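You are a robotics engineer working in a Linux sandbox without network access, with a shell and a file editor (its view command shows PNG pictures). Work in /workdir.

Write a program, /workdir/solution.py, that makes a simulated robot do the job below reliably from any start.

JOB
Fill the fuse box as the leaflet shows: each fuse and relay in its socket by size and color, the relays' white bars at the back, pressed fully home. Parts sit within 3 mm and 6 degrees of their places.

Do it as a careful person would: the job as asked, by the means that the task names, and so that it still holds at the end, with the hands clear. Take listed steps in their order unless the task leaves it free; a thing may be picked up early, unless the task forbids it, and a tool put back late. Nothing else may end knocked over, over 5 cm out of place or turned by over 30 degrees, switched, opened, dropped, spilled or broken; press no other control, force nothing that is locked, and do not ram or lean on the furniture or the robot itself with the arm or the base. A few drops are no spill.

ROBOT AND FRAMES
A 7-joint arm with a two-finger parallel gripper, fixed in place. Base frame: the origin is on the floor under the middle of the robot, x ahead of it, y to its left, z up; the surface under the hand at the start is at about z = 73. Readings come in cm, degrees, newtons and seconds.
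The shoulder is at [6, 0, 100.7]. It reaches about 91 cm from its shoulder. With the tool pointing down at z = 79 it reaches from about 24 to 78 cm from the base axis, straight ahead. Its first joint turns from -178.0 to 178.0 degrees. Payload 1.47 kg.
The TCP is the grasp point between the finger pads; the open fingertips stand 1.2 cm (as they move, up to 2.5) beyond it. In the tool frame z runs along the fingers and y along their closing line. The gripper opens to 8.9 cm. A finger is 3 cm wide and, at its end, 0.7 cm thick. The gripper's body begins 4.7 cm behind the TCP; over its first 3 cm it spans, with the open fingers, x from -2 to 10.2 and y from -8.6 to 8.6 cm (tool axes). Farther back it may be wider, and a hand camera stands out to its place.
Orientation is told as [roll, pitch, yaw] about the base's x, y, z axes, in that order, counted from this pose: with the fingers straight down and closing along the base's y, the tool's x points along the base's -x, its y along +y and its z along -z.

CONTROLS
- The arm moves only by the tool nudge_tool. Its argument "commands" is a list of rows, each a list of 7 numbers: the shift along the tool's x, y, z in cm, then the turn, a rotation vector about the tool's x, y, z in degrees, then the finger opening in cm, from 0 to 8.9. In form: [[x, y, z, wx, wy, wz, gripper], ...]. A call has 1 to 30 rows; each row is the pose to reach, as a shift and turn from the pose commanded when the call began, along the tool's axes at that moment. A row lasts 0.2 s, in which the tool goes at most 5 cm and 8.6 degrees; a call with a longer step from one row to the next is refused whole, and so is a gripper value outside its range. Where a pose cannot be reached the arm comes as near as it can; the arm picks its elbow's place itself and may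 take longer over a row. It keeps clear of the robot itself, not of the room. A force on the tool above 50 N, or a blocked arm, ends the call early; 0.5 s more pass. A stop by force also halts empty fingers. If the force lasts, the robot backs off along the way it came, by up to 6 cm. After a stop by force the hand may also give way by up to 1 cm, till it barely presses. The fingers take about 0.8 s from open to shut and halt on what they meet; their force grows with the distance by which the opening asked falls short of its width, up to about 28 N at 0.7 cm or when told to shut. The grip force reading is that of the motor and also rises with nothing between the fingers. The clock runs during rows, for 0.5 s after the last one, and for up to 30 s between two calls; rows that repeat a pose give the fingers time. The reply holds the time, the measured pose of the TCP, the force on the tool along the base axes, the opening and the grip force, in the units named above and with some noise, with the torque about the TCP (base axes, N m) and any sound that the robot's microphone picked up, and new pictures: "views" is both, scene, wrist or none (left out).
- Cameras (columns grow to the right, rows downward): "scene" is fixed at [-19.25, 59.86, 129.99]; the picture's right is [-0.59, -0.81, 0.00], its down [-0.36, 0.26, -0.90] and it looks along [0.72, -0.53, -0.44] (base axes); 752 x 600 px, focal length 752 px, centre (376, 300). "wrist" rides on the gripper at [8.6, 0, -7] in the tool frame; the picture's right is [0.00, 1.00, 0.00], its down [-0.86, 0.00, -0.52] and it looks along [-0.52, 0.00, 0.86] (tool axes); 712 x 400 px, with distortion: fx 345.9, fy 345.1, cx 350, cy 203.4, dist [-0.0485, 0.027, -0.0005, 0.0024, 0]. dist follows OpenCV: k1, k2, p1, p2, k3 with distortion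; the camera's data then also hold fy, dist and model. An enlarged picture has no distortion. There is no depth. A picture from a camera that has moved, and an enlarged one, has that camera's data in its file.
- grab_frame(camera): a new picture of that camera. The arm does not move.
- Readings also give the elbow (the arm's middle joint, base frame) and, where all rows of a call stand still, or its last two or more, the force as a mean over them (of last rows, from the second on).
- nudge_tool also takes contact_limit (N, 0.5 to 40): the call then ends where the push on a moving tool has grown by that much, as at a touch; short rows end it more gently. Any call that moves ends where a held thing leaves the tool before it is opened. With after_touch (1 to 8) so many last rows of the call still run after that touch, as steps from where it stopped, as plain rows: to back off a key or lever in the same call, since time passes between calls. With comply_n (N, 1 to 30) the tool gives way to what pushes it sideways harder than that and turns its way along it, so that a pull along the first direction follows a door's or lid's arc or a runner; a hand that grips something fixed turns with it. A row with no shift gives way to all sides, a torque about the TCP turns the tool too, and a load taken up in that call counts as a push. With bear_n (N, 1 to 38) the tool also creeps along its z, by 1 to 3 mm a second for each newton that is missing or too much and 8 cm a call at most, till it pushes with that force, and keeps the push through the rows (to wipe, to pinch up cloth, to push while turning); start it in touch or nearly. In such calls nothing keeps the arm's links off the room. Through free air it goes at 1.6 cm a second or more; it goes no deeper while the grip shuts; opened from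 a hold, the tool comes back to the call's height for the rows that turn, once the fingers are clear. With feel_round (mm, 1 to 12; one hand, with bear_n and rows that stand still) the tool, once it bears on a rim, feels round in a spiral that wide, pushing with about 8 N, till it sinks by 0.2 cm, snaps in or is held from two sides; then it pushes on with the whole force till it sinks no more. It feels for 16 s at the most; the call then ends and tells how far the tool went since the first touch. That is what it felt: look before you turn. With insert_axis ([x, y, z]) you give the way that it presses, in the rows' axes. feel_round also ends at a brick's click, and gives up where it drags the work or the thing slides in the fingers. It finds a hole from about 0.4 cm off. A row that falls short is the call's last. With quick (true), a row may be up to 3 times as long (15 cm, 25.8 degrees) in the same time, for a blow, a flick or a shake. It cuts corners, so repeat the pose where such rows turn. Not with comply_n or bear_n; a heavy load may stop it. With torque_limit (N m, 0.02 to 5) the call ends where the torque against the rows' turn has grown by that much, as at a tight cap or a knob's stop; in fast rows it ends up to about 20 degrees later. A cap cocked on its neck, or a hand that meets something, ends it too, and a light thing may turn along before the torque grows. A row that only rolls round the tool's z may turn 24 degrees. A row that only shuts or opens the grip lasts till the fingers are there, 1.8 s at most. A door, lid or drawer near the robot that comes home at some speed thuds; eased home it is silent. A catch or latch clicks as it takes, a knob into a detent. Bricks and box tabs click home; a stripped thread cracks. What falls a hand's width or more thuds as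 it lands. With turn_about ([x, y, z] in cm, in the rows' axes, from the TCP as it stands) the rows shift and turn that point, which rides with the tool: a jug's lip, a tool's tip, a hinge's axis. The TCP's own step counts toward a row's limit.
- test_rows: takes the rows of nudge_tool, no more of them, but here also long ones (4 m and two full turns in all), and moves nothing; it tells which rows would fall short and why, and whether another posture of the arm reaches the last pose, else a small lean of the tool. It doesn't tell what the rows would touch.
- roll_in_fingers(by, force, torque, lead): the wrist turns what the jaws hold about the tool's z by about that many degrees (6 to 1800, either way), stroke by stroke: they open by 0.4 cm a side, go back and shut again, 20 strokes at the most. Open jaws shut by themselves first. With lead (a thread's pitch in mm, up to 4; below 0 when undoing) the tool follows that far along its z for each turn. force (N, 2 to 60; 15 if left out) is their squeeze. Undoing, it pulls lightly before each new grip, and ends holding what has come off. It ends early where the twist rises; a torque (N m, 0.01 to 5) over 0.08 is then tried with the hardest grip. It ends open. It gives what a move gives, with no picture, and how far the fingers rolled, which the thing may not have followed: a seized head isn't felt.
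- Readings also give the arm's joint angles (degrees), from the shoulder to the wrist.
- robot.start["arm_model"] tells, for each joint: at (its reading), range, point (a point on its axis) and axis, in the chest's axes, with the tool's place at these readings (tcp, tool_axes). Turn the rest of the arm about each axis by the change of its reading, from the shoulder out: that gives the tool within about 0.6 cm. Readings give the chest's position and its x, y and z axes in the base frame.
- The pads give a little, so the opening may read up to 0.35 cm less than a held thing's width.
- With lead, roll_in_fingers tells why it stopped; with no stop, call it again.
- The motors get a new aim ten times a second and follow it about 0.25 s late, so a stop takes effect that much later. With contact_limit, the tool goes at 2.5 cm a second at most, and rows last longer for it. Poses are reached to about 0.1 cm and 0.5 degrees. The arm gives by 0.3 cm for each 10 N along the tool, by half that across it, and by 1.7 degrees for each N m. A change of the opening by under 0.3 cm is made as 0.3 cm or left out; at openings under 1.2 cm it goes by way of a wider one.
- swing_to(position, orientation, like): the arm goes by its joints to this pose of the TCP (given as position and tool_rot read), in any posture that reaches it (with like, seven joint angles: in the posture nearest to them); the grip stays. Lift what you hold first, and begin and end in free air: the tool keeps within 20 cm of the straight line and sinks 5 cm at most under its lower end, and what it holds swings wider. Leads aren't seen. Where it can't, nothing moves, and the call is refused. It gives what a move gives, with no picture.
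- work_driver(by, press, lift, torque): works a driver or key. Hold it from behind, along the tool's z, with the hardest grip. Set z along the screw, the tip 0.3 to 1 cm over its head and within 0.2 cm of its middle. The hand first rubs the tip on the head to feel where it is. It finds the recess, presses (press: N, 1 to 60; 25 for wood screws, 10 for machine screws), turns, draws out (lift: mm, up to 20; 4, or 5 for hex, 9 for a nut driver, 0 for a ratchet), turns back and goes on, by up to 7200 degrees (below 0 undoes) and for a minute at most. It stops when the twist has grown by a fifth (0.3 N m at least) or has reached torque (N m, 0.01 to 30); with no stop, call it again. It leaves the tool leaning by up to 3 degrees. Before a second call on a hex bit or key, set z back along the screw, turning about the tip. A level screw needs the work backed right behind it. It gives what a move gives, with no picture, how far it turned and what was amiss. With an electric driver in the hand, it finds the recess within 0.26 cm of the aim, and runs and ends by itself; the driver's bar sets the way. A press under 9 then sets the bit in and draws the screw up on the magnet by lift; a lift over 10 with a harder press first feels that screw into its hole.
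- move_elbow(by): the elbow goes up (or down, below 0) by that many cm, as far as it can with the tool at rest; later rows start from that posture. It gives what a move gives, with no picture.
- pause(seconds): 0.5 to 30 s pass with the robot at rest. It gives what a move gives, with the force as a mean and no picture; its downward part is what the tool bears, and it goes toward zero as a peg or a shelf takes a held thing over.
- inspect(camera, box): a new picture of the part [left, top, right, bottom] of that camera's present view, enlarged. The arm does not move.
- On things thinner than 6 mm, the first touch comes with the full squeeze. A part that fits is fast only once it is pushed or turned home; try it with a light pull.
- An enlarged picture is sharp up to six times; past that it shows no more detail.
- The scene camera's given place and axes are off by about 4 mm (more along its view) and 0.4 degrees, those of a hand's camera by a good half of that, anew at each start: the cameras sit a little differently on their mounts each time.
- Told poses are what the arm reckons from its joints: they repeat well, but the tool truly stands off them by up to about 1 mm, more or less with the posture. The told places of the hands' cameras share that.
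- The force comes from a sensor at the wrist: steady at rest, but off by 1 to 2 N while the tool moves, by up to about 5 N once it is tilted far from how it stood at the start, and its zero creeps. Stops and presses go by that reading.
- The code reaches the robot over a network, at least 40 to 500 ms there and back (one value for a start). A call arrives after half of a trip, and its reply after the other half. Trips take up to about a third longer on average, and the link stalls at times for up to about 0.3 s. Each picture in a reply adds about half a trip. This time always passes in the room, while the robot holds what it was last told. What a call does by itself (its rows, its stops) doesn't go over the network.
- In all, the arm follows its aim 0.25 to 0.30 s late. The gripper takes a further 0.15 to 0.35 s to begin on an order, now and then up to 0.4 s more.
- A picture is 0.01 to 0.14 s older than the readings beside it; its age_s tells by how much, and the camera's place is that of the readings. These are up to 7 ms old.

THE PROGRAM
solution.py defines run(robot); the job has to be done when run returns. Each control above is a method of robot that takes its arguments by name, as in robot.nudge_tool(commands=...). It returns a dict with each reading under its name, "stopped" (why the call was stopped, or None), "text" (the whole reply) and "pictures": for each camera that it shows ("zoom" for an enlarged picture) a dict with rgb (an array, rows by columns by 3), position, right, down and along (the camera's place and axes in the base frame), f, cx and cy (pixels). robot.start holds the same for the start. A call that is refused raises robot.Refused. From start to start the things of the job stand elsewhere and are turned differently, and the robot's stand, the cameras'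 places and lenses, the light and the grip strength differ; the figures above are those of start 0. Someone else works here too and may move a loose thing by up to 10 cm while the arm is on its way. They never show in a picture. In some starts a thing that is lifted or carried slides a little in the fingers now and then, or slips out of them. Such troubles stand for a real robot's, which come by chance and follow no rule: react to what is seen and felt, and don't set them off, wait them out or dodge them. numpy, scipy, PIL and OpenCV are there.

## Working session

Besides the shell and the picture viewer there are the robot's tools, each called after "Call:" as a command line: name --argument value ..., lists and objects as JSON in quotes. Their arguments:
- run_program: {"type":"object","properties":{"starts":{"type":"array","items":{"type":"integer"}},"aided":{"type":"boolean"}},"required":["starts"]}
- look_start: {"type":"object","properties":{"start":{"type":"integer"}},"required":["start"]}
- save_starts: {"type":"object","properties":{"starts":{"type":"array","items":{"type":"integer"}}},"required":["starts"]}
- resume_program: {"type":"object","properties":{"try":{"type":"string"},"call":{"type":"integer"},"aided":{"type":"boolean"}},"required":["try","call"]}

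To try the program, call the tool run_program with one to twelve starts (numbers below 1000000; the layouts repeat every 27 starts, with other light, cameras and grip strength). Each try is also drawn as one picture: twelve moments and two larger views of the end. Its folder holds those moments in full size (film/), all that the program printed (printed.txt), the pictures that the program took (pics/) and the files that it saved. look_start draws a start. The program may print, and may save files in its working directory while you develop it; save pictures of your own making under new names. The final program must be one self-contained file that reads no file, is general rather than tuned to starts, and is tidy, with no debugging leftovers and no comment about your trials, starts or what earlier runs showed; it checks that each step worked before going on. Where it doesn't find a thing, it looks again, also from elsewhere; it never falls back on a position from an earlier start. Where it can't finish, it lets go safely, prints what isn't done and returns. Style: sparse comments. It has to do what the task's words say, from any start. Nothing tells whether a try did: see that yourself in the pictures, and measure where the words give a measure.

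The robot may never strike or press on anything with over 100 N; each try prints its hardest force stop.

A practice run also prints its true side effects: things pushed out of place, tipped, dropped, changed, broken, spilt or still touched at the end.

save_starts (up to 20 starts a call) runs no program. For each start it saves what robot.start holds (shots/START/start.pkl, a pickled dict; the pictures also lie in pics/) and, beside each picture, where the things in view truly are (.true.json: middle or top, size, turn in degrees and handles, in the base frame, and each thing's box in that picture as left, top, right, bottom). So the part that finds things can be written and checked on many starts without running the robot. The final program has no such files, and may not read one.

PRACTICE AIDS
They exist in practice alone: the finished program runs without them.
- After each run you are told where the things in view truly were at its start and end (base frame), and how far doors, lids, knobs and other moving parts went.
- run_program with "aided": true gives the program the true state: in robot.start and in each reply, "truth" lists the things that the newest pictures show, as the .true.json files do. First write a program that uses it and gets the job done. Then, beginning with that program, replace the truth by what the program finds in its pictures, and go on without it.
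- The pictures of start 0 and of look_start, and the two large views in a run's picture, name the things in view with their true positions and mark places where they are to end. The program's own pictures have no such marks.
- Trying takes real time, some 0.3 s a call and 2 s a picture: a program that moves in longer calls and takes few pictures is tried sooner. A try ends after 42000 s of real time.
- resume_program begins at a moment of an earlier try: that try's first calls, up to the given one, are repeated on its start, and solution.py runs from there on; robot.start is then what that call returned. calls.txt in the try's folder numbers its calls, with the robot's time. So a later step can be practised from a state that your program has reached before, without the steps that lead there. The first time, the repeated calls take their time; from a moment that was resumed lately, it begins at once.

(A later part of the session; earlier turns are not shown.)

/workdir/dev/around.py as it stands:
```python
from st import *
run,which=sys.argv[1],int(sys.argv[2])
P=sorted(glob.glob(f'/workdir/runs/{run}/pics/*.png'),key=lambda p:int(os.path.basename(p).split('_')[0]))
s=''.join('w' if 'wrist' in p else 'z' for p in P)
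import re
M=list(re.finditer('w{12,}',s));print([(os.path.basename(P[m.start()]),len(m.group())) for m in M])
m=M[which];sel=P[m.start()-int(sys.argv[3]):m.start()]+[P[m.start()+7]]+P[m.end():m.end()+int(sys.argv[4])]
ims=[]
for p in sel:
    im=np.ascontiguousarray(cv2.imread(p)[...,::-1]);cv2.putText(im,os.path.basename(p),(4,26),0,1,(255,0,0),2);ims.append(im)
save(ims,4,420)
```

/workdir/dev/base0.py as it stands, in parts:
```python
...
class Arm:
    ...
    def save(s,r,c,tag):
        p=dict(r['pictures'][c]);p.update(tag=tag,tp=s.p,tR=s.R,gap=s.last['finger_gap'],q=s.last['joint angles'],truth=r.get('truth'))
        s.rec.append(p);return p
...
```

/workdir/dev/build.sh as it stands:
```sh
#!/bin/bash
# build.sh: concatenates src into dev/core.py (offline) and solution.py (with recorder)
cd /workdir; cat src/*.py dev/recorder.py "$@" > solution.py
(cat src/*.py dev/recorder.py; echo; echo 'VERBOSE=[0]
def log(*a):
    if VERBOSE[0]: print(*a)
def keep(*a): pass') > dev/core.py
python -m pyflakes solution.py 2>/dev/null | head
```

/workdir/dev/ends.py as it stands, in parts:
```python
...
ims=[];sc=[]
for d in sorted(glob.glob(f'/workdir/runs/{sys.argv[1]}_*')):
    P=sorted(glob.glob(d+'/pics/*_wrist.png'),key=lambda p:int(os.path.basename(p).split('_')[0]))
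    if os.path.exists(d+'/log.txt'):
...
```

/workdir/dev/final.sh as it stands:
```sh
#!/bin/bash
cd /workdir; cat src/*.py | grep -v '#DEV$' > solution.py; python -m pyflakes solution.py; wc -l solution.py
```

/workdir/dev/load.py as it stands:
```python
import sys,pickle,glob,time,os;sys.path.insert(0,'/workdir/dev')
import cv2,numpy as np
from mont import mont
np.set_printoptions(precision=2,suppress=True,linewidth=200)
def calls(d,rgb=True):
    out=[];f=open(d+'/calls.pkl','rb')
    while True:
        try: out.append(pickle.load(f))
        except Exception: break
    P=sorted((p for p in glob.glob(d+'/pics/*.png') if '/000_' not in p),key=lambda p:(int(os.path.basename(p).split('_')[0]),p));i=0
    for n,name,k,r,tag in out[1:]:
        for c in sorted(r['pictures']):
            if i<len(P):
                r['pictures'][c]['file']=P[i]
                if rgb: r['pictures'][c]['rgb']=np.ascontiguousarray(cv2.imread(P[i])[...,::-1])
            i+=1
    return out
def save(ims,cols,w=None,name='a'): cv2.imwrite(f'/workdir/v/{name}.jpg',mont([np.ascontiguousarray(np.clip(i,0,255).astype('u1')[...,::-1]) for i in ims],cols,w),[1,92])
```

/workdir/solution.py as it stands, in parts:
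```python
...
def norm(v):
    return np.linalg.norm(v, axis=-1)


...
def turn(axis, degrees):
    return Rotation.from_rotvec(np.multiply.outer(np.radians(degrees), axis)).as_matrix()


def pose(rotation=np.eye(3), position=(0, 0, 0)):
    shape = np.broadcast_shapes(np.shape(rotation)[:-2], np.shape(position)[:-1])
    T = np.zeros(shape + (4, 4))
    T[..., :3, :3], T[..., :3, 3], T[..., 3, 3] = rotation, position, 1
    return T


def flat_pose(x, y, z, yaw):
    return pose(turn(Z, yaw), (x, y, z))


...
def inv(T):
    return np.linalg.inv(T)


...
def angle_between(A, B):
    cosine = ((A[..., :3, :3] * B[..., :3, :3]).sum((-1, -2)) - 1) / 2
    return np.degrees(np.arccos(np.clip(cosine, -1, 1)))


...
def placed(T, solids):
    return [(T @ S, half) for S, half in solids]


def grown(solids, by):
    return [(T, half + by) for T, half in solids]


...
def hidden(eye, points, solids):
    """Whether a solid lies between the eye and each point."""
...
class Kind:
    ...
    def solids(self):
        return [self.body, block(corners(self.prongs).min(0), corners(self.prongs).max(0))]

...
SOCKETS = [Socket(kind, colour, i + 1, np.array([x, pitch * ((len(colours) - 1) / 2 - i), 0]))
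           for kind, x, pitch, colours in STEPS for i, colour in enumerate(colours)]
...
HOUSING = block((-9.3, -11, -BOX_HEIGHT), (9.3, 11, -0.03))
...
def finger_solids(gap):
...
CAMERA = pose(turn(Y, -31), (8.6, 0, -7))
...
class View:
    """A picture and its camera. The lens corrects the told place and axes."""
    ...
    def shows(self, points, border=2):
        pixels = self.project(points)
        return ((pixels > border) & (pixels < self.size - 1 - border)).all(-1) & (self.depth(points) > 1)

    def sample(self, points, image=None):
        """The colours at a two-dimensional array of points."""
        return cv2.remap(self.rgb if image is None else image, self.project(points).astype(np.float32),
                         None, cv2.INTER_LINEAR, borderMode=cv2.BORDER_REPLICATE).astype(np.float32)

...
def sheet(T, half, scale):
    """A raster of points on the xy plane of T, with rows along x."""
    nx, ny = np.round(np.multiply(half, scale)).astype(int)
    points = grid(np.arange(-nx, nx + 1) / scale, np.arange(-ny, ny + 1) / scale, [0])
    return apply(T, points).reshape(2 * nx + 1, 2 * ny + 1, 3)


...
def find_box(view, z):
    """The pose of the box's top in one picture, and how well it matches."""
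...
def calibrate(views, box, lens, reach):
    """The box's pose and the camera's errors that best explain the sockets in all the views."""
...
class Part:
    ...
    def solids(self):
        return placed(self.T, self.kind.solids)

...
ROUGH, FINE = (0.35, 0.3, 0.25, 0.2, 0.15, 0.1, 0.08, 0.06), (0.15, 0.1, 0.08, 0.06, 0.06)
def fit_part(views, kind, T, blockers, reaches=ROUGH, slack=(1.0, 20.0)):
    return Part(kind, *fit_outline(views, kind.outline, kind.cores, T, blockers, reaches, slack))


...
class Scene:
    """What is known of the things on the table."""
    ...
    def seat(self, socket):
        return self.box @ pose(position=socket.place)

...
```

View /workdir/runs/036_start217/film.png

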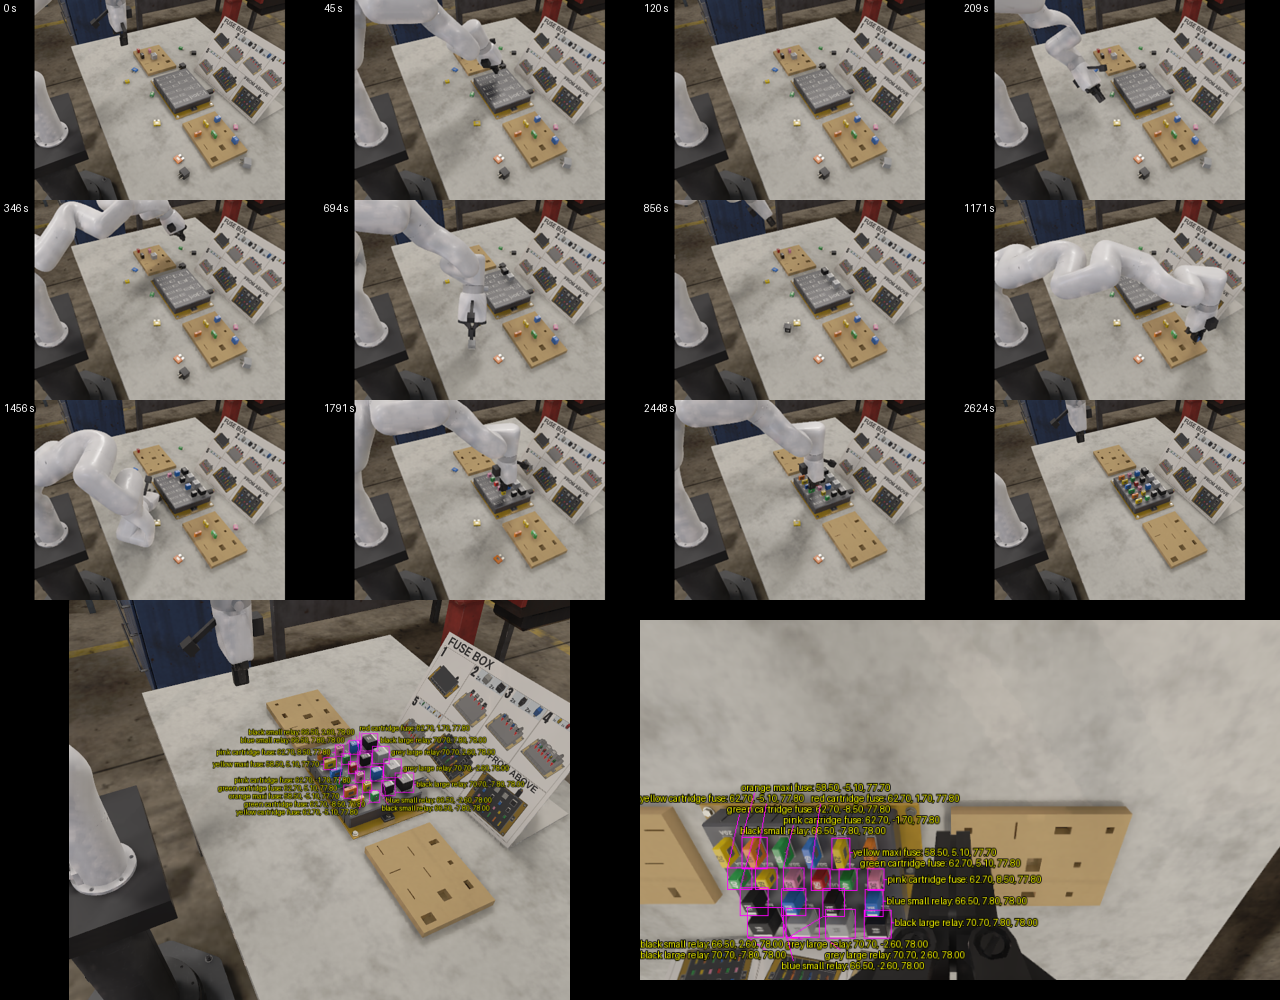

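```bash
cd /workdir; sed -n 420,860p solution.py
```

```text
        count = int(np.clip(np.ceil(max(norm(row[:3]) / step, norm(row[3:]) / 7)), 1, 30 - settle))
        self.rows([row * min(1, (i + 1) / count) for i in range(count + settle)], **options)

    def shift(self, by, **options):
        self.line(shifted(self.T, by), **options)

    def tilt(self, degrees, pivot, **options):
        """Turns the tool about its x axis, through a point of its frame."""
        steps = [(0, 0, 0, angle, 0, 0) for angle in np.linspace(0, degrees, 13)[1:]]
        self.rows(steps, turn_about=[float(v) for v in pivot], **options)

    def swing(self, goal, q):
        angles = Rotation.from_matrix(goal[:3, :3] @ np.diag([-1, 1, -1])).as_euler("xyz", degrees=True)
        try:
            self.read(self.robot.swing_to(position=goal[:3, 3].tolist(), orientation=angles.tolist(),
                                          like=np.degrees(q).tolist()))
        except self.robot.Refused:
            return False
        return True

    def grip(self, opening):
        if opening != self.opening:
            self.opening = opening
            self.rows(np.zeros((3, 6)))

    def rest(self):
        self.read(self.robot.pause(seconds=0.5))

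    def camera_at(self, T):
        """The wrist camera as it would stand with the tool at T."""
        C = T @ self.mount
        told = dict(self.frame, right=C[:3, 0], down=C[:3, 1], along=C[:3, 2], position=C[:3, 3])
        return View(told, self.lens, placed(T, finger_solids(self.gap)))

    def picture(self):
        told = self.robot.grab_frame(camera="wrist")["pictures"]["wrist"]
        return View(told, self.lens, placed(self.T, finger_solids(self.gap)))

    def close_up(self, point, radius):
        camera = self.camera_at(self.T)
        size = camera.size
        share = np.clip(2 * radius * camera.f[0] / camera.depth(point) / size[1], 1 / 6, 1)
        half = size * share / 2
        middle = np.clip(camera.project(point), half, size - half)
        box = [int(round(v)) for v in (*(middle - half), *(middle + half))]
        told = self.robot.inspect(camera="wrist", box=box)["pictures"]["zoom"]
        return View(told, self.lens, camera.fingers)


# ---------------------------------------------------------------- pictures

class View:
    """A picture and its camera. The lens corrects the told place and axes."""

    def __init__(self, told, lens=np.zeros(6), fingers=()):
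        self.told, self.rgb, self.fingers = told, told["rgb"], list(fingers)
        self.f = np.array([told["f"], told.get("fy") or told["f"]])
        self.centre = np.array([told["cx"], told["cy"]]) - 0.5
        self.size = np.array(self.rgb.shape[1::-1])
        self.dist = np.array(told["dist"] if told.get("dist") is not None else np.zeros(5), float)
        self.correct(lens)

    def correct(self, lens):
        told = self.told
        axes = Rotation.from_matrix(np.transpose([told["right"], told["down"], told["along"]]))
        error = Rotation.from_rotvec(lens[3:6], degrees=True)
        self.T = pose(axes.as_matrix(), told["position"]) @ pose(error.as_matrix(), lens[:3])
        self.eye = self.T[:3, 3]

    def depth(self, points):
        return (points - self.eye) @ self.T[:3, 2]

    def project(self, points):
        local = (points - self.eye) @ self.T[:3, :3]
        depth = np.maximum(local[..., 2], 0.1)
        x, y = local[..., 0] / depth, local[..., 1] / depth
        if self.dist.any():
            k1, k2, p1, p2, k3 = self.dist
            x, y = np.clip(x, -1.6, 1.6), np.clip(y, -1.2, 1.2)
            r = x * x + y * y
            x, y = (x * k + 2 * p1 * x * y + p2 * (r + 2 * x * x),
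                    y * k + 2 * p2 * x * y + p1 * (r + 2 * y * y))
        return np.stack([x, y], -1) * self.f + self.centre

    def misses(self, points, pixels):
        """How far the points lie beside the rays through the pixels."""
        return ((self.project(points) - pixels) * self.depth(points)[:, None] / self.f).ravel()

    def on_plane(self, pixels, z):
        flat = (np.reshape(pixels, (-1, 1, 2)) - self.centre) / self.f
        flat = cv2.undistortPoints(flat, np.eye(3), self.dist)[:, 0]
        rays = np.c_[flat, np.ones(len(flat))] @ self.T[:3, :3].T
        return self.eye + rays * (z - self.eye[2]) / np.minimum(rays[:, 2:], -1e-3)

    def shows(self, points, border=2):
        pixels = self.project(points)
        return ((pixels > border) & (pixels < self.size - 1 - border)).all(-1) & (self.depth(points) > 1)

    def sample(self, points, image=None):
        """The colours at a two-dimensional array of points."""
        return cv2.remap(self.rgb if image is None else image, self.project(points).astype(np.float32),
                         None, cv2.INTER_LINEAR, borderMode=cv2.BORDER_REPLICATE).astype(np.float32)

    def cover(self, solids, grow=0.0):
        """The pixels that the solids cover."""
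        mask = np.zeros(self.rgb.shape[:2], np.uint8)
        for T, half in solids:
            points = skin([(T, half + grow)], 6)
            pixels = self.project(points[self.depth(points) > 0.5])
            if len(pixels) > 2:
                hull = cv2.convexHull(np.clip(pixels * 8, -8e4, 8e4).astype(np.int32))
                cv2.fillConvexPoly(mask, hull, 1, shift=3)
        return mask > 0


def sheet(T, half, scale):
    """A raster of points on the xy plane of T, with rows along x."""
    nx, ny = np.round(np.multiply(half, scale)).astype(int)
    points = grid(np.arange(-nx, nx + 1) / scale, np.arange(-ny, ny + 1) / scale, [0])
    return apply(T, points).reshape(2 * nx + 1, 2 * ny + 1, 3)


def blur(image, sigma):
    return cv2.GaussianBlur(np.asarray(image, np.float32), (0, 0), sigma)


def summit(scores):
    """The highest score and its offset from the middle of the array, to a fraction of a cell."""
    at = np.unravel_index(scores.argmax(), scores.shape)
    offset = at - (np.array(scores.shape) - 1) / 2
    for axis, (line, i) in enumerate(((scores[:, at[1]], at[0]), (scores[at[0]], at[1]))):
        if 0 < i < len(line) - 1:
            a, b, c = line[i - 1:i + 2]
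            offset[axis] += 0.5 * (a - c) / min(a - 2 * b + c, -1e-9)
    return scores[at], offset


# ---------------------------------------------------------------- finding the box

def socket_marks(kind, points, soft):
    """How light the print round a socket is at these points of its frame."""
    def inside(x, y, a, b):
        d = np.maximum(np.abs(points[..., 0] - x) - a / 2, np.abs(points[..., 1] - y) - b / 2)
        return np.clip(0.5 - d / soft, 0, 1)

    a, b, _ = kind.size
    marks = inside(0, -0.02, a + 0.3, b + 0.3) - inside(0, -0.02, a + 0.14, b + 0.14)
    if kind.keyed:
        marks += inside(a / 2 + 0.3, 0, 0.22, b - 0.28)
    for x, y, a, b in kind.blades:
        marks += 0.6 * inside(x, y, a + 0.27, b + 0.27) - 0.8 * inside(x, y, a + 0.12, b + 0.12)
    return marks.astype(np.float32)


def find_box(view, z):
    """The pose of the box's top in one picture, and how well it matches."""
    def band(image):
        return blur(image, 1.0) - blur(image, 4.0)

    scale = 4
    points = sheet(np.eye(4), (16, 16), scale)
    drawing = np.where((np.abs(points[..., :2]) < HOUSING[1][:2] - 0.1).all(-1), 0, 0.3)
    for socket in SOCKETS:
        local = points - socket.place
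        label = (np.abs(local[..., 0] + socket.kind.size[0] / 2 + 0.6) < 0.3) & (np.abs(local[..., 1]) < 0.8)
        drawing += socket_marks(socket.kind, local, 1 / scale) + 0.4 * label
    area = flat_pose(60, 0, z, 0)
    points = sheet(area, (48, 70), 2 * scale)
    image = cv2.pyrDown(np.log(view.sample(points).mean(-1) + 30))
    image = np.clip(band(image), -0.1, 0.1) * view.shows(points[::2, ::2])
    image += np.random.default_rng(0).normal(0, 0.01, image.shape).astype(np.float32)
    found = []
    for yaw in range(-180, 180, 3):
        template = band(ndimage.rotate(drawing, yaw, reshape=False, order=1, mode="nearest"))
        scores = cv2.matchTemplate(image, np.clip(template, -0.08, 0.08), cv2.TM_CCORR_NORMED)
        score, offset = summit(scores)
        found.append((score, area @ flat_pose(*offset / scale, 0, yaw)))
    return max(found, key=lambda item: item[0])


def sight_sockets(view, box, sockets, reach, blockers=()):
    """The sockets that the picture shows: their places on the box and their pixels."""
    places, pixels, scale = [], [], 30
    for socket in sockets:
        T, half = box @ pose(position=socket.place), np.array(socket.kind.size[:2]) / 2 + 0.28
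        rim = sheet(T, half, 1).reshape(-1, 3)
        if not view.shows(rim).all() or hidden(view.eye, rim, view.fingers + list(blockers)).mean() > 0.2:
            continue
        template = blur(socket_marks(socket.kind, sheet(np.eye(4), half, scale), 1 / scale), 1.0)
        image = view.sample(sheet(T, half + reach, scale)).mean(-1)
        score, offset = summit(cv2.matchTemplate(image, template, cv2.TM_CCOEFF_NORMED))
        if score > 0.55:
            places.append(socket.place)
            pixels.append(view.project(apply(T, (*offset / scale, 0))))
    return np.reshape(places, (-1, 3)), np.reshape(pixels, (-1, 2))


def calibrate(views, box, lens, reach):
    """The box's pose and the camera's errors that best explain the sockets in all the views."""
    sights = [sight_sockets(view, box, SOCKETS, reach) for view in views]
    if sum(len(places) for places, _ in sights) < 6 * len(views):
        raise Trouble("the box's sockets are not in view")

    def misfit(v):
        errors = [0.1 * v[4:], [0.03 * (v[2] - box[2, 3])]]
        for view, (places, pixels) in zip(views, sights):
            view.correct(v[4:])
            errors.append(view.misses(apply(flat_pose(*v[:4]), places), pixels))
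        return np.concatenate(errors)

    best = least_squares(misfit, np.r_[box[:3, 3], yaw_of(box), lens], loss="soft_l1", f_scale=0.03).x
    if np.median(np.abs(misfit(best))) > 0.06:
        raise Trouble("the box's sockets do not fit its shape")
    return flat_pose(*best[:4]), best[4:]


# ---------------------------------------------------------------- fitting shapes to pictures

def contour(view, outline, blockers):
    """The points of an outline that show as edges, and their stretches."""
    sight = view.eye - outline[:, 0]
    rim = outline[((outline[:, 2] * sight).sum(1) > 0) != ((outline[:, 3] * sight).sum(1) > 0)]
    rim = rim[~hidden(view.eye, rim[:, 0], blockers)]
    return rim[:, 0], rim[:, 1]


def match_edges(view, points, stretches, reach):
    """The picture's edge near each point: its direction from there, distance, strength and length."""
    sight = unit(points - view.eye)
    across = np.cross(sight, stretches)
    length, across = norm(across), unit(across)
    step = max(0.7 * np.median(view.depth(points)) / view.f[0], 0.012)
    steps = np.arange(-np.ceil(reach / step) - 3, np.ceil(reach / step) + 4) * step
    line = points[:, None] + steps[:, None] * across[:, None]
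    colours = np.mean([view.sample(line + t * stretches[:, None]) for t in np.linspace(-0.4, 0.4, 5)], 0)
    slope = norm(ndimage.gaussian_filter1d(np.log(colours + 40), 1.2, axis=1, order=1, mode="nearest"))
    a, b, c = slope[:, :-2], slope[:, 1:-1], slope[:, 2:]
    offsets = steps[1:-1] + step * np.clip(0.5 * (a - c) / np.minimum(a - 2 * b + c, -1e-9), -1, 1)
    strength = b ** 2 / (b ** 2 + 0.013 ** 2) * ((b >= a) & (b >= c))
    best = np.arange(len(points)), (strength * np.exp(-(offsets / reach) ** 2)).argmax(1)
    return across, offsets[best], strength[best], length


def fit_outline(views, outline, cores, T, blockers, reaches, slack=(1.0, 20.0)):
    """Moves a shape onto the pictures' edges. Gives its pose, the share of its contour that is
    found, and the contour's length. The slack, in cm and degrees, holds it near where it began.
    Each view may be shifted a little, since the arm's error varies with its posture."""
    start, pivot, shifts = T, cores[0][0][:3, 3], np.zeros((len(views), 3))
    spread = np.r_[np.ones(3) * slack[0], np.ones(3) * np.radians(slack[1]), np.full(shifts.size, 0.04)]
    hold = np.diag(0.02 / spread) ** 2
    for count, reach in enumerate([*reaches, reaches[-1]]):
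        middle, rows = apply(T, pivot), []
        for view, shift, own in zip(views, shifts, np.eye(len(views))):
            seen = shifted(T, shift)
            points, stretches = contour(view, carried(seen, outline), placed(seen, cores) + blockers + view.fingers)
            points, stretches = points[view.shows(points, 5)], stretches[view.shows(points, 5)]
            if len(points):
                across, *match = match_edges(view, points, stretches, reach)
                rows.append((np.c_[across, np.cross(points - middle, across), np.kron(own, across)], *match))
        if not rows:
            return T, 0.0, 0.0
        J, offsets, strength, length = map(np.concatenate, zip(*rows))
        weights = length * strength * np.exp(-(offsets / reach / 0.8) ** 2)
        if count == len(reaches):
            return shifted(T, shifts.mean(0)), weights.sum() / length.sum(), length.sum()
        turned = Rotation.from_matrix(T[:3, :3] @ start[:3, :3].T).as_rotvec()
        moved = np.r_[middle - apply(start, pivot), turned, shifts.ravel()]
        step = np.linalg.solve(J.T * weights @ J + hold, J.T @ (weights * offsets) - hold @ moved)
        R = Rotation.from_rotvec(step[3:6]).as_matrix()
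        T, shifts = pose(R, middle + step[:3] - R @ middle) @ T, shifts + step[6:].reshape(-1, 3)


@dataclass(eq=False)
class Part:
    kind: Kind
    T: np.ndarray
    share: float = 0.0
    length: float = 0.0
    colour: str = None

    @property
    def middle(self):
        return apply(self.T, self.kind.middle)

    @property
    def solids(self):
        return placed(self.T, self.kind.solids)

    @property
    def evidence(self):
        upside_down = self.T[2, 2] < -0.8
        return (self.share - 0.35 - 0.15 * upside_down) * self.length


CLEAR = 0.78  # the share of its contour at which a fit is beyond doubt
ROUGH, FINE = (0.35, 0.3, 0.25, 0.2, 0.15, 0.1, 0.08, 0.06), (0.15, 0.1, 0.08, 0.06, 0.06)


def fit_part(views, kind, T, blockers, reaches=ROUGH, slack=(1.0, 20.0)):
    return Part(kind, *fit_outline(views, kind.outline, kind.cores, T, blockers, reaches, slack))


def edge_maps(view, centre, scale):
    """The picture's edges, laid on a level plane and sorted into twelve directions."""
    image = blur(np.log(view.sample(sheet(pose(position=centre), (7, 7), 3 * scale)) + 40), 0.9)
    gx, gy = np.gradient(image, axis=(0, 1))
    tensor = ((gx + 1j * gy) ** 2).sum(-1)
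    strength, maps = np.abs(tensor) / (np.abs(tensor) + 0.025 ** 2), []
    for k in range(12):
        aligned = strength * np.maximum(-np.cos(np.angle(tensor) - k * np.pi / 6), 0) ** 3
        maps.append(blur(cv2.dilate(aligned.astype(np.float32), np.ones((3, 3))), 1.5)[::3, ::3])
    return np.array(maps)


def rests(kind, leaning=False):
    """The turns that put one of a part's faces down or, for a leaning part, any side of it."""
    if leaning:
        sides = [turn(Y, tilt) @ turn(Z, roll) for tilt in range(18, 180, 18)
                 for roll in np.arange(0, 179, 180 / round(10 * np.sin(np.radians(tilt))))]
    else:
        sides = [np.eye(3), turn(X, 90), turn(Y, 90), turn(X, 180)] + [turn(X, -90), turn(Y, -90)] * kind.keyed
    return (turn(Z, np.arange(0, 360, 15 if leaning else 10))[:, None] @ sides).reshape(-1, 3, 3)


def resting(kind, R, spot, sunk=False):
    """The pose of a part that rests on a spot, turned by R; a sunk one has its blades in a hole."""
    lowest = (corners([kind.body] if sunk else kind.solids) @ R[2]).min()
    return pose(R, spot - (R @ kind.middle) * (1, 1, 0) - Z * lowest)


def likely_poses(views, centre, guesses, blockers, count):
    """Slides each guessed kind and pose over the pictures, and gives those that match best."""
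    scale, reach = 10, 18
    windows = [sliding_window_view(edge_maps(view, centre, scale) - 0.35, (2 * reach + 1,) * 2, (1, 2))
               for view in views]
    found = []
    for kind, T in guesses:
        shape, solids = carried(T, kind.outline), placed(T, kind.cores[:1])
        solids += near(apply(T, -Z * kind.pin / 2), blockers, -0.3) if T[2, 2] > 0.99 else []
        scores = 0
        for view, window in zip(views, windows):
            points, stretches = contour(view, shape, solids)
            a, b = (view.eye + (p - view.eye) * (centre[2] - view.eye[2]) / (p - view.eye)[:, 2:]
                    for p in (points, points + stretches))
            k = np.round(np.arctan2((b - a)[:, 1], (b - a)[:, 0]) * 12 / np.pi).astype(int) % 12
            i, j = np.clip(np.round((a - centre + 7)[:, :2] * scale - reach), 0, window.shape[1] - 1).T.astype(int)
            scores = scores + np.tensordot(norm(b - a).astype(np.float32), window[k, i, j], 1)
        score, offset = summit(scores)
        found.append((score, kind, shifted(T, (*offset / scale, 0))))
    return [item[1:] for item in sorted(found, key=lambda item: -item[0])[:count]]


def top_views(views, part):
    return [view for view in views if unit(view.eye - part.middle) @ part.T[:3, 2] > 0.25]


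def bar_seen(views, part):
    """In how many of the views a relay's bar is lighter than the top beside it."""
    (bar, half), count = part.kind.prints[0], 0
    points = apply(part.T @ bar, grid((0, -0.42), np.linspace(-0.8, 0.8, 15) * half[1], [0])).reshape(2, -1, 3)
    for view in top_views(views, part) * part.kind.keyed:
        on, beside = np.log(view.sample(points).mean(-1) + 40)
        count += np.interp(np.percentile(on, 15) - np.percentile(beside, 85), (0.01, 0.07), (0, 1))
    return count


def best_turned(views, part, blockers):
    """The best of the poses in which the part's body would look the same."""
    size, fits = np.array(part.kind.size), [part]
    for R in Rotation.create_group("O").as_matrix():
        if np.abs(np.abs(R) @ size - size).max() < 0.45:
            T = part.T @ pose(R, part.kind.middle - R @ part.kind.middle)
            fits.append(fit_part(views, part.kind, T, blockers, (0.25, *FINE)))
    return max(fits, key=lambda fit: fit.evidence + 1.5 * bar_seen(views, fit))


def best_slid(views, held, tool, fit, blockers):
    """A held part's pose after a slide between the pads, if that suits the views better than the fit."""
    def merit(other):
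        return other.share - 0.1 * norm(other.middle - apply(tool, held.middle)) - angle_between(other.T, T) / 300

    T, steps = tool @ held.T, np.linspace(-0.6, 0.6, 7)
    slides = [tool @ pose(turn(Y, angle), held.middle + (x, 0, z)) @ shifted(held.T, -held.middle)
              for x, z, angle in grid(steps, steps + 0.2, range(-18, 19, 6))]
    likely = sorted((fit_part(views, held.kind, slide, blockers, (0.12,), (0.1, 2)) for slide in slides), key=merit)
    fits = [fit_part(views, held.kind, other.T, blockers, FINE, (0.1, 2)) for other in likely[-12:]]
    best = max(fits + [fit_part(views, held.kind, T, blockers, ROUGH, (0.3, 6))], key=merit)
    return best if merit(best) > fit.share + 0.08 else fit


def recognise(views, centre, kinds, levels, blockers, leaning=False):
    """The part that the views show near the centre, resting at one of the levels."""
    guesses = []
    for kind, (z, holed) in itertools.product(kinds, levels):
        for R in rests(kind, leaning):
            for sunk in range(1 + (holed and R[2, 2] > 0.8)):
                guesses.append((kind, resting(kind, R, np.r_[centre[:2], z], sunk)))
    likely = likely_poses(views, centre, guesses, blockers, 48 if leaning else 16)
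    return max((fit_part(views, kind, T, blockers) for kind, T in likely), key=lambda fit: fit.evidence)


def colour_of(views, part, white, blockers):
    """Goes mostly by the upper faces and by the darker ones, which have the least glare."""
    shades, weights = [], []
    for view, axis, side in itertools.product(views, np.eye(3), (-1, 1)):
        local = grid(*[[side] if a else np.linspace(-0.75, 0.75, 5) for a in axis])
        points = apply(part.T, part.kind.middle + part.kind.body[1] * local[(np.abs(local) == 0.75).any(1)])
        points = points[view.shows(points) & ~hidden(view.eye, points, blockers + view.fingers)]
        normal = part.T[:3, :3] @ axis * side
        if len(points) > 5 and unit(view.eye - part.middle) @ normal > 0.25:
            shades.append(np.median(view.sample(points[None])[0], 0) / white)
            weights.append(np.exp(3 * normal[2] - 5.5 * shades[-1].min()))
    if not shades:
        return None
    shade = np.average(shades, 0, weights)
    if np.ptp(shade) < 0.19:
        colour = "black" if np.mean(shades, 1).min() < 0.48 else "grey"
    else:
        colour = min(HUES, key=lambda name: abs((hue(shade) - HUES[name] + 180) % 360 - 180))
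    return colour if any((s.kind, s.colour) == (part.kind, colour) for s in SOCKETS) else None


def squared(held, gap):
    """A part's pose in the tool's frame, once the pads have centred it and turned it flat."""
    R = held.T[:3, :3]
    axis = np.abs(R[1]).argmax()
    twist = Rotation.from_rotvec(np.cross(R[:, axis] * np.sign(R[1, axis]), Y)).as_matrix()
    middle = held.kind.gripped_at(axis) if gap > held.kind.size[axis] + 0.5 else held.kind.middle
    return pose(twist @ R, apply(held.T, middle) * (1, 0, 1) - twist @ R @ middle)


# ---------------------------------------------------------------- the scene

def find_leaflet(views, guess, reach):
    """The leaflet's pose within reach of a guess, and how well it matches."""
    def match(view, image, poses):
        shade, shown = np.moveaxis(view.sample(apply(poses, points), image), -1, 0)
        count = shown.sum(1, keepdims=True) + 1e-6
        a, b = (shown * (v - (shown * v).sum(1, keepdims=True) / count) for v in (shade, drawing))
        return (a * b).sum(1) / (norm(a) * norm(b) + 1) * shown.mean(1)
```

```bash
cd /workdir; cat dev/st.py | head -60; grep -n -i 'refus' runs/036_start217/calls.txt | head; sed -n 1,5p runs/036_start217/calls.txt | cut -c1-250
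```

```text
from load import *
from core import *
import core
cv2.setNumThreads(1)
class S: pass
def states(run):
    out=[];f=open(f'/workdir/runs/{run}/state.pkl','rb')
    while True:
        try: out.append(pickle.load(f))
        except Exception: break
    return out
def job_at(run,n):
    st=[s for s in states(run) if s[0]>=n][0]
    start=pickle.load(open(f'/workdir/runs/{run}/calls.pkl','rb'))[3]
    J=Job.__new__(Job);J.hand=h=Hand.__new__(Hand);h.chain=Chain(start);h.read(start);h.held=None;h.gap=0;h.opening=0
    restore(J,st);return J
KS={k.name:k for k,*_ in STEPS}
def keeps(run):
    out=[];f=open(f'/workdir/runs/{run}/keep.pkl','rb')
    while True:
        try: out.append(pickle.load(f))
        except Exception: break
    return out
def view_of(C,rec):
    n,T,fingers=rec;told=dict(next(iter(C[n][3]['pictures'].values())));told['rgb']=np.ascontiguousarray(cv2.imread(told['file'])[...,::-1])
    v=View(told,fingers=fingers);v.T=T;v.eye=T[:3,3];return v
def tool_at(C,n):
    while 'position' not in C[n][3]: n-=1
    r=C[n][3];return pose(Rotation.from_euler("xyz", r["tool_rot"], degrees=True).as_matrix()@np.diag([-1,1,-1]),r['position'])
def draw(v,kind,T,col=(255,0,0),im=None):
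    im=v.rgb.copy() if im is None else im
    P,S_=contour(v,carried(T,kind.outline),placed(T,kind.cores)+v.fingers)
    for p in v.project(P): cv2.circle(im,tuple(np.round(p).astype(int).tolist()),1,col,-1)
    return im
1 0.2 s grab_frame
2 2.6 s nudge_tool
3 5.0 s swing_to
4 7.4 s swing_to
5 8.6 s pause
```

```bash
cd /workdir/dev; ./build.sh; ./final.sh 2>/dev/null; cmp ../solution.py final_v7.py; cat > meas.py <<'E'
from st import *
import json
def V(p,lens=np.zeros(6)):
    t=json.load(open(p[:-3]+'json'));t['rgb']=np.ascontiguousarray(cv2.imread(p)[...,::-1])
    v=View(t,lens);v.fingers=grown(placed(v.T@inv(CAMERA@pose(turn(Z,90))),finger_solids(0)),0.15);return v
ims=[]
for d in sorted(glob.glob(f'/workdir/runs/{sys.argv[1]}_*')):
    P=sorted(glob.glob(d+'/pics/*_wrist.png'),key=lambda p:int(os.path.basename(p).split('_')[0]))
    W=[V(p) for p in P[:16]]
    box=max((find_box(w,77.23) for w in W[1:5]),key=lambda s:s[0])[1]
    cal=[w for w in W if norm(w.eye-box[:3,3])<28.5][:6];lens=np.zeros(6)
    for reach in (0.8,0.3): box,lens=calibrate(cal,box,lens,reach)
    views=[V(p,lens) for p in P[-3:]]
    parts={s:Part(s.kind,box@pose(position=s.place-0.6*Z)) for s in SOCKETS}
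    sc=Scene(box);parts={s:Part(s.kind,sc.seat(s)) for s in SOCKETS}
    E=[]
    for s,p in parts.items():
        f=fit_part(views,s.kind,p.T,placed(box,[HOUSING])+[q.solids[0] for q in parts.values() if q is not p],ROUGH,(0.6,6))
        E.append([norm((f.T[:3,3]-p.T[:3,3])[:2]),f.T[2,3]-p.T[2,3],angle_between(f.T,p.T),f.share])
    E=np.array(E)
    print(d.split('_')[-1],'all: xy max %.2f, z %.2f..%.2f, turn max %.1f, share min %.2f | maxi z'%(E[:,0].max(),E[:,1].min(),E[:,1].max(),E[:,2].max(),E[:,3].min()),E[-6:,1].round(2))
    pts=sheet(box@flat_pose(-6,0,1.5,180),(2.6,11),18)
    v=min(views,key=lambda v:hidden(v.eye,pts[::8,::8].reshape(-1,3),v.fingers).mean()+(~v.shows(pts[::8,::8])).mean())
    im=np.ascontiguousarray(v.sample(pts).astype('u1'));cv2.putText(im,d.split('start')[-1],(2,12),0,0.45,(255,0,0),1);ims.append(im)
save(ims,4,None,'c') if False else cv2.imwrite('/workdir/v/c.jpg',np.vstack([np.hstack((ims+[ims[0]*0]*3)[i:i+4]) for i in range(0,len(ims),4)])[...,::-1])
E
python meas.py 036
```

```text
1814 solution.py
start217 all: xy max 0.09, z -0.07..0.02, turn max 2.4, share min 0.62 | maxi z [-0.02 -0.04 -0.05 -0.04 -0.04  0.02]
start221 all: xy max 0.08, z -0.11..0.03, turn max 1.9, share min 0.68 | maxi z [-0.08 -0.05 -0.07 -0.11 -0.05 -0.05]
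start222 all: xy max 0.06, z -0.13..-0.00, turn max 2.6, share min 0.63 | maxi z [-0.06 -0.06 -0.03 -0.03 -0.06 -0.06]
start227 all: xy max 0.10, z -0.13..0.04, turn max 3.8, share min 0.59 | maxi z [-0.01 -0.03 -0.05 -0.06 -0.04  0.03]
start230 all: xy max 0.05, z -0.07..0.00, turn max 2.3, share min 0.67 | maxi z [-0.06 -0.05 -0.05 -0.07 -0.04 -0.05]
start234 all: xy max 0.09, z -0.10..0.03, turn max 2.2, share min 0.68 | maxi z [-0.07 -0.03 -0.02 -0.04  0.01 -0.01]
start237 all: xy max 0.07, z -0.09..0.02, turn max 2.5, share min 0.59 | maxi z [-0.05 -0.07 -0.05 -0.04 -0.06 -0.01]
start240 all: xy max 0.07, z -0.10..0.01, turn max 2.4, share min 0.63 | maxi z [-0.02 -0.07 -0.06 -0.06 -0.08 -0.02]
```

View /workdir/v/c.jpg

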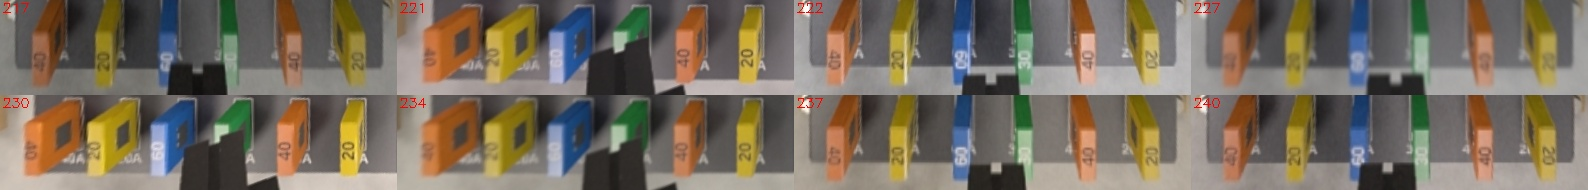

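```bash
cd /workdir/dev; python around.py 036_start217 1 8 3
```

```text
[('000_wrist.png', 24), ('385_wrist.png', 14), ('563_wrist.png', 14), ('1155_wrist.png', 14)]
```

```bash
cd /workdir; sed -n 355,388p runs/036_start217/calls.txt | cut -c1-160 | paste -sd'|'
```

```text
355 550.0 s swing_to|356 552.5 s swing_to|357 553.7 s pause|358 553.9 s grab_frame|359 555.9 s swing_to|360 557.1 s pause|361 557.4 s grab_frame|362 558.9 s swing_to|363 560.1 s pause|364 560.4 s grab_frame|365 562.4 s swing_to|366 563.6 s pause|367 563.8 s grab_frame|368 566.7 s swing_to|369 568.0 s pause|370 568.2 s grab_frame|371 570.7 s swing_to|372 572.0 s pause|373 572.3 s grab_frame|374 574.6 s swing_to|375 575.8 s pause|376 576.0 s grab_frame|377 578.4 s swing_to|378 579.6 s pause|379 579.8 s grab_frame|380 582.2 s swing_to|381 583.8 s swing_to|382 585.1 s swing_to|383 586.4 s swing_to|384 588.0 s swing_to|385 589.7 s swing_to|386 590.8 s swing_to|387 592.0 s pause|388 592.2 s grab_frame
```

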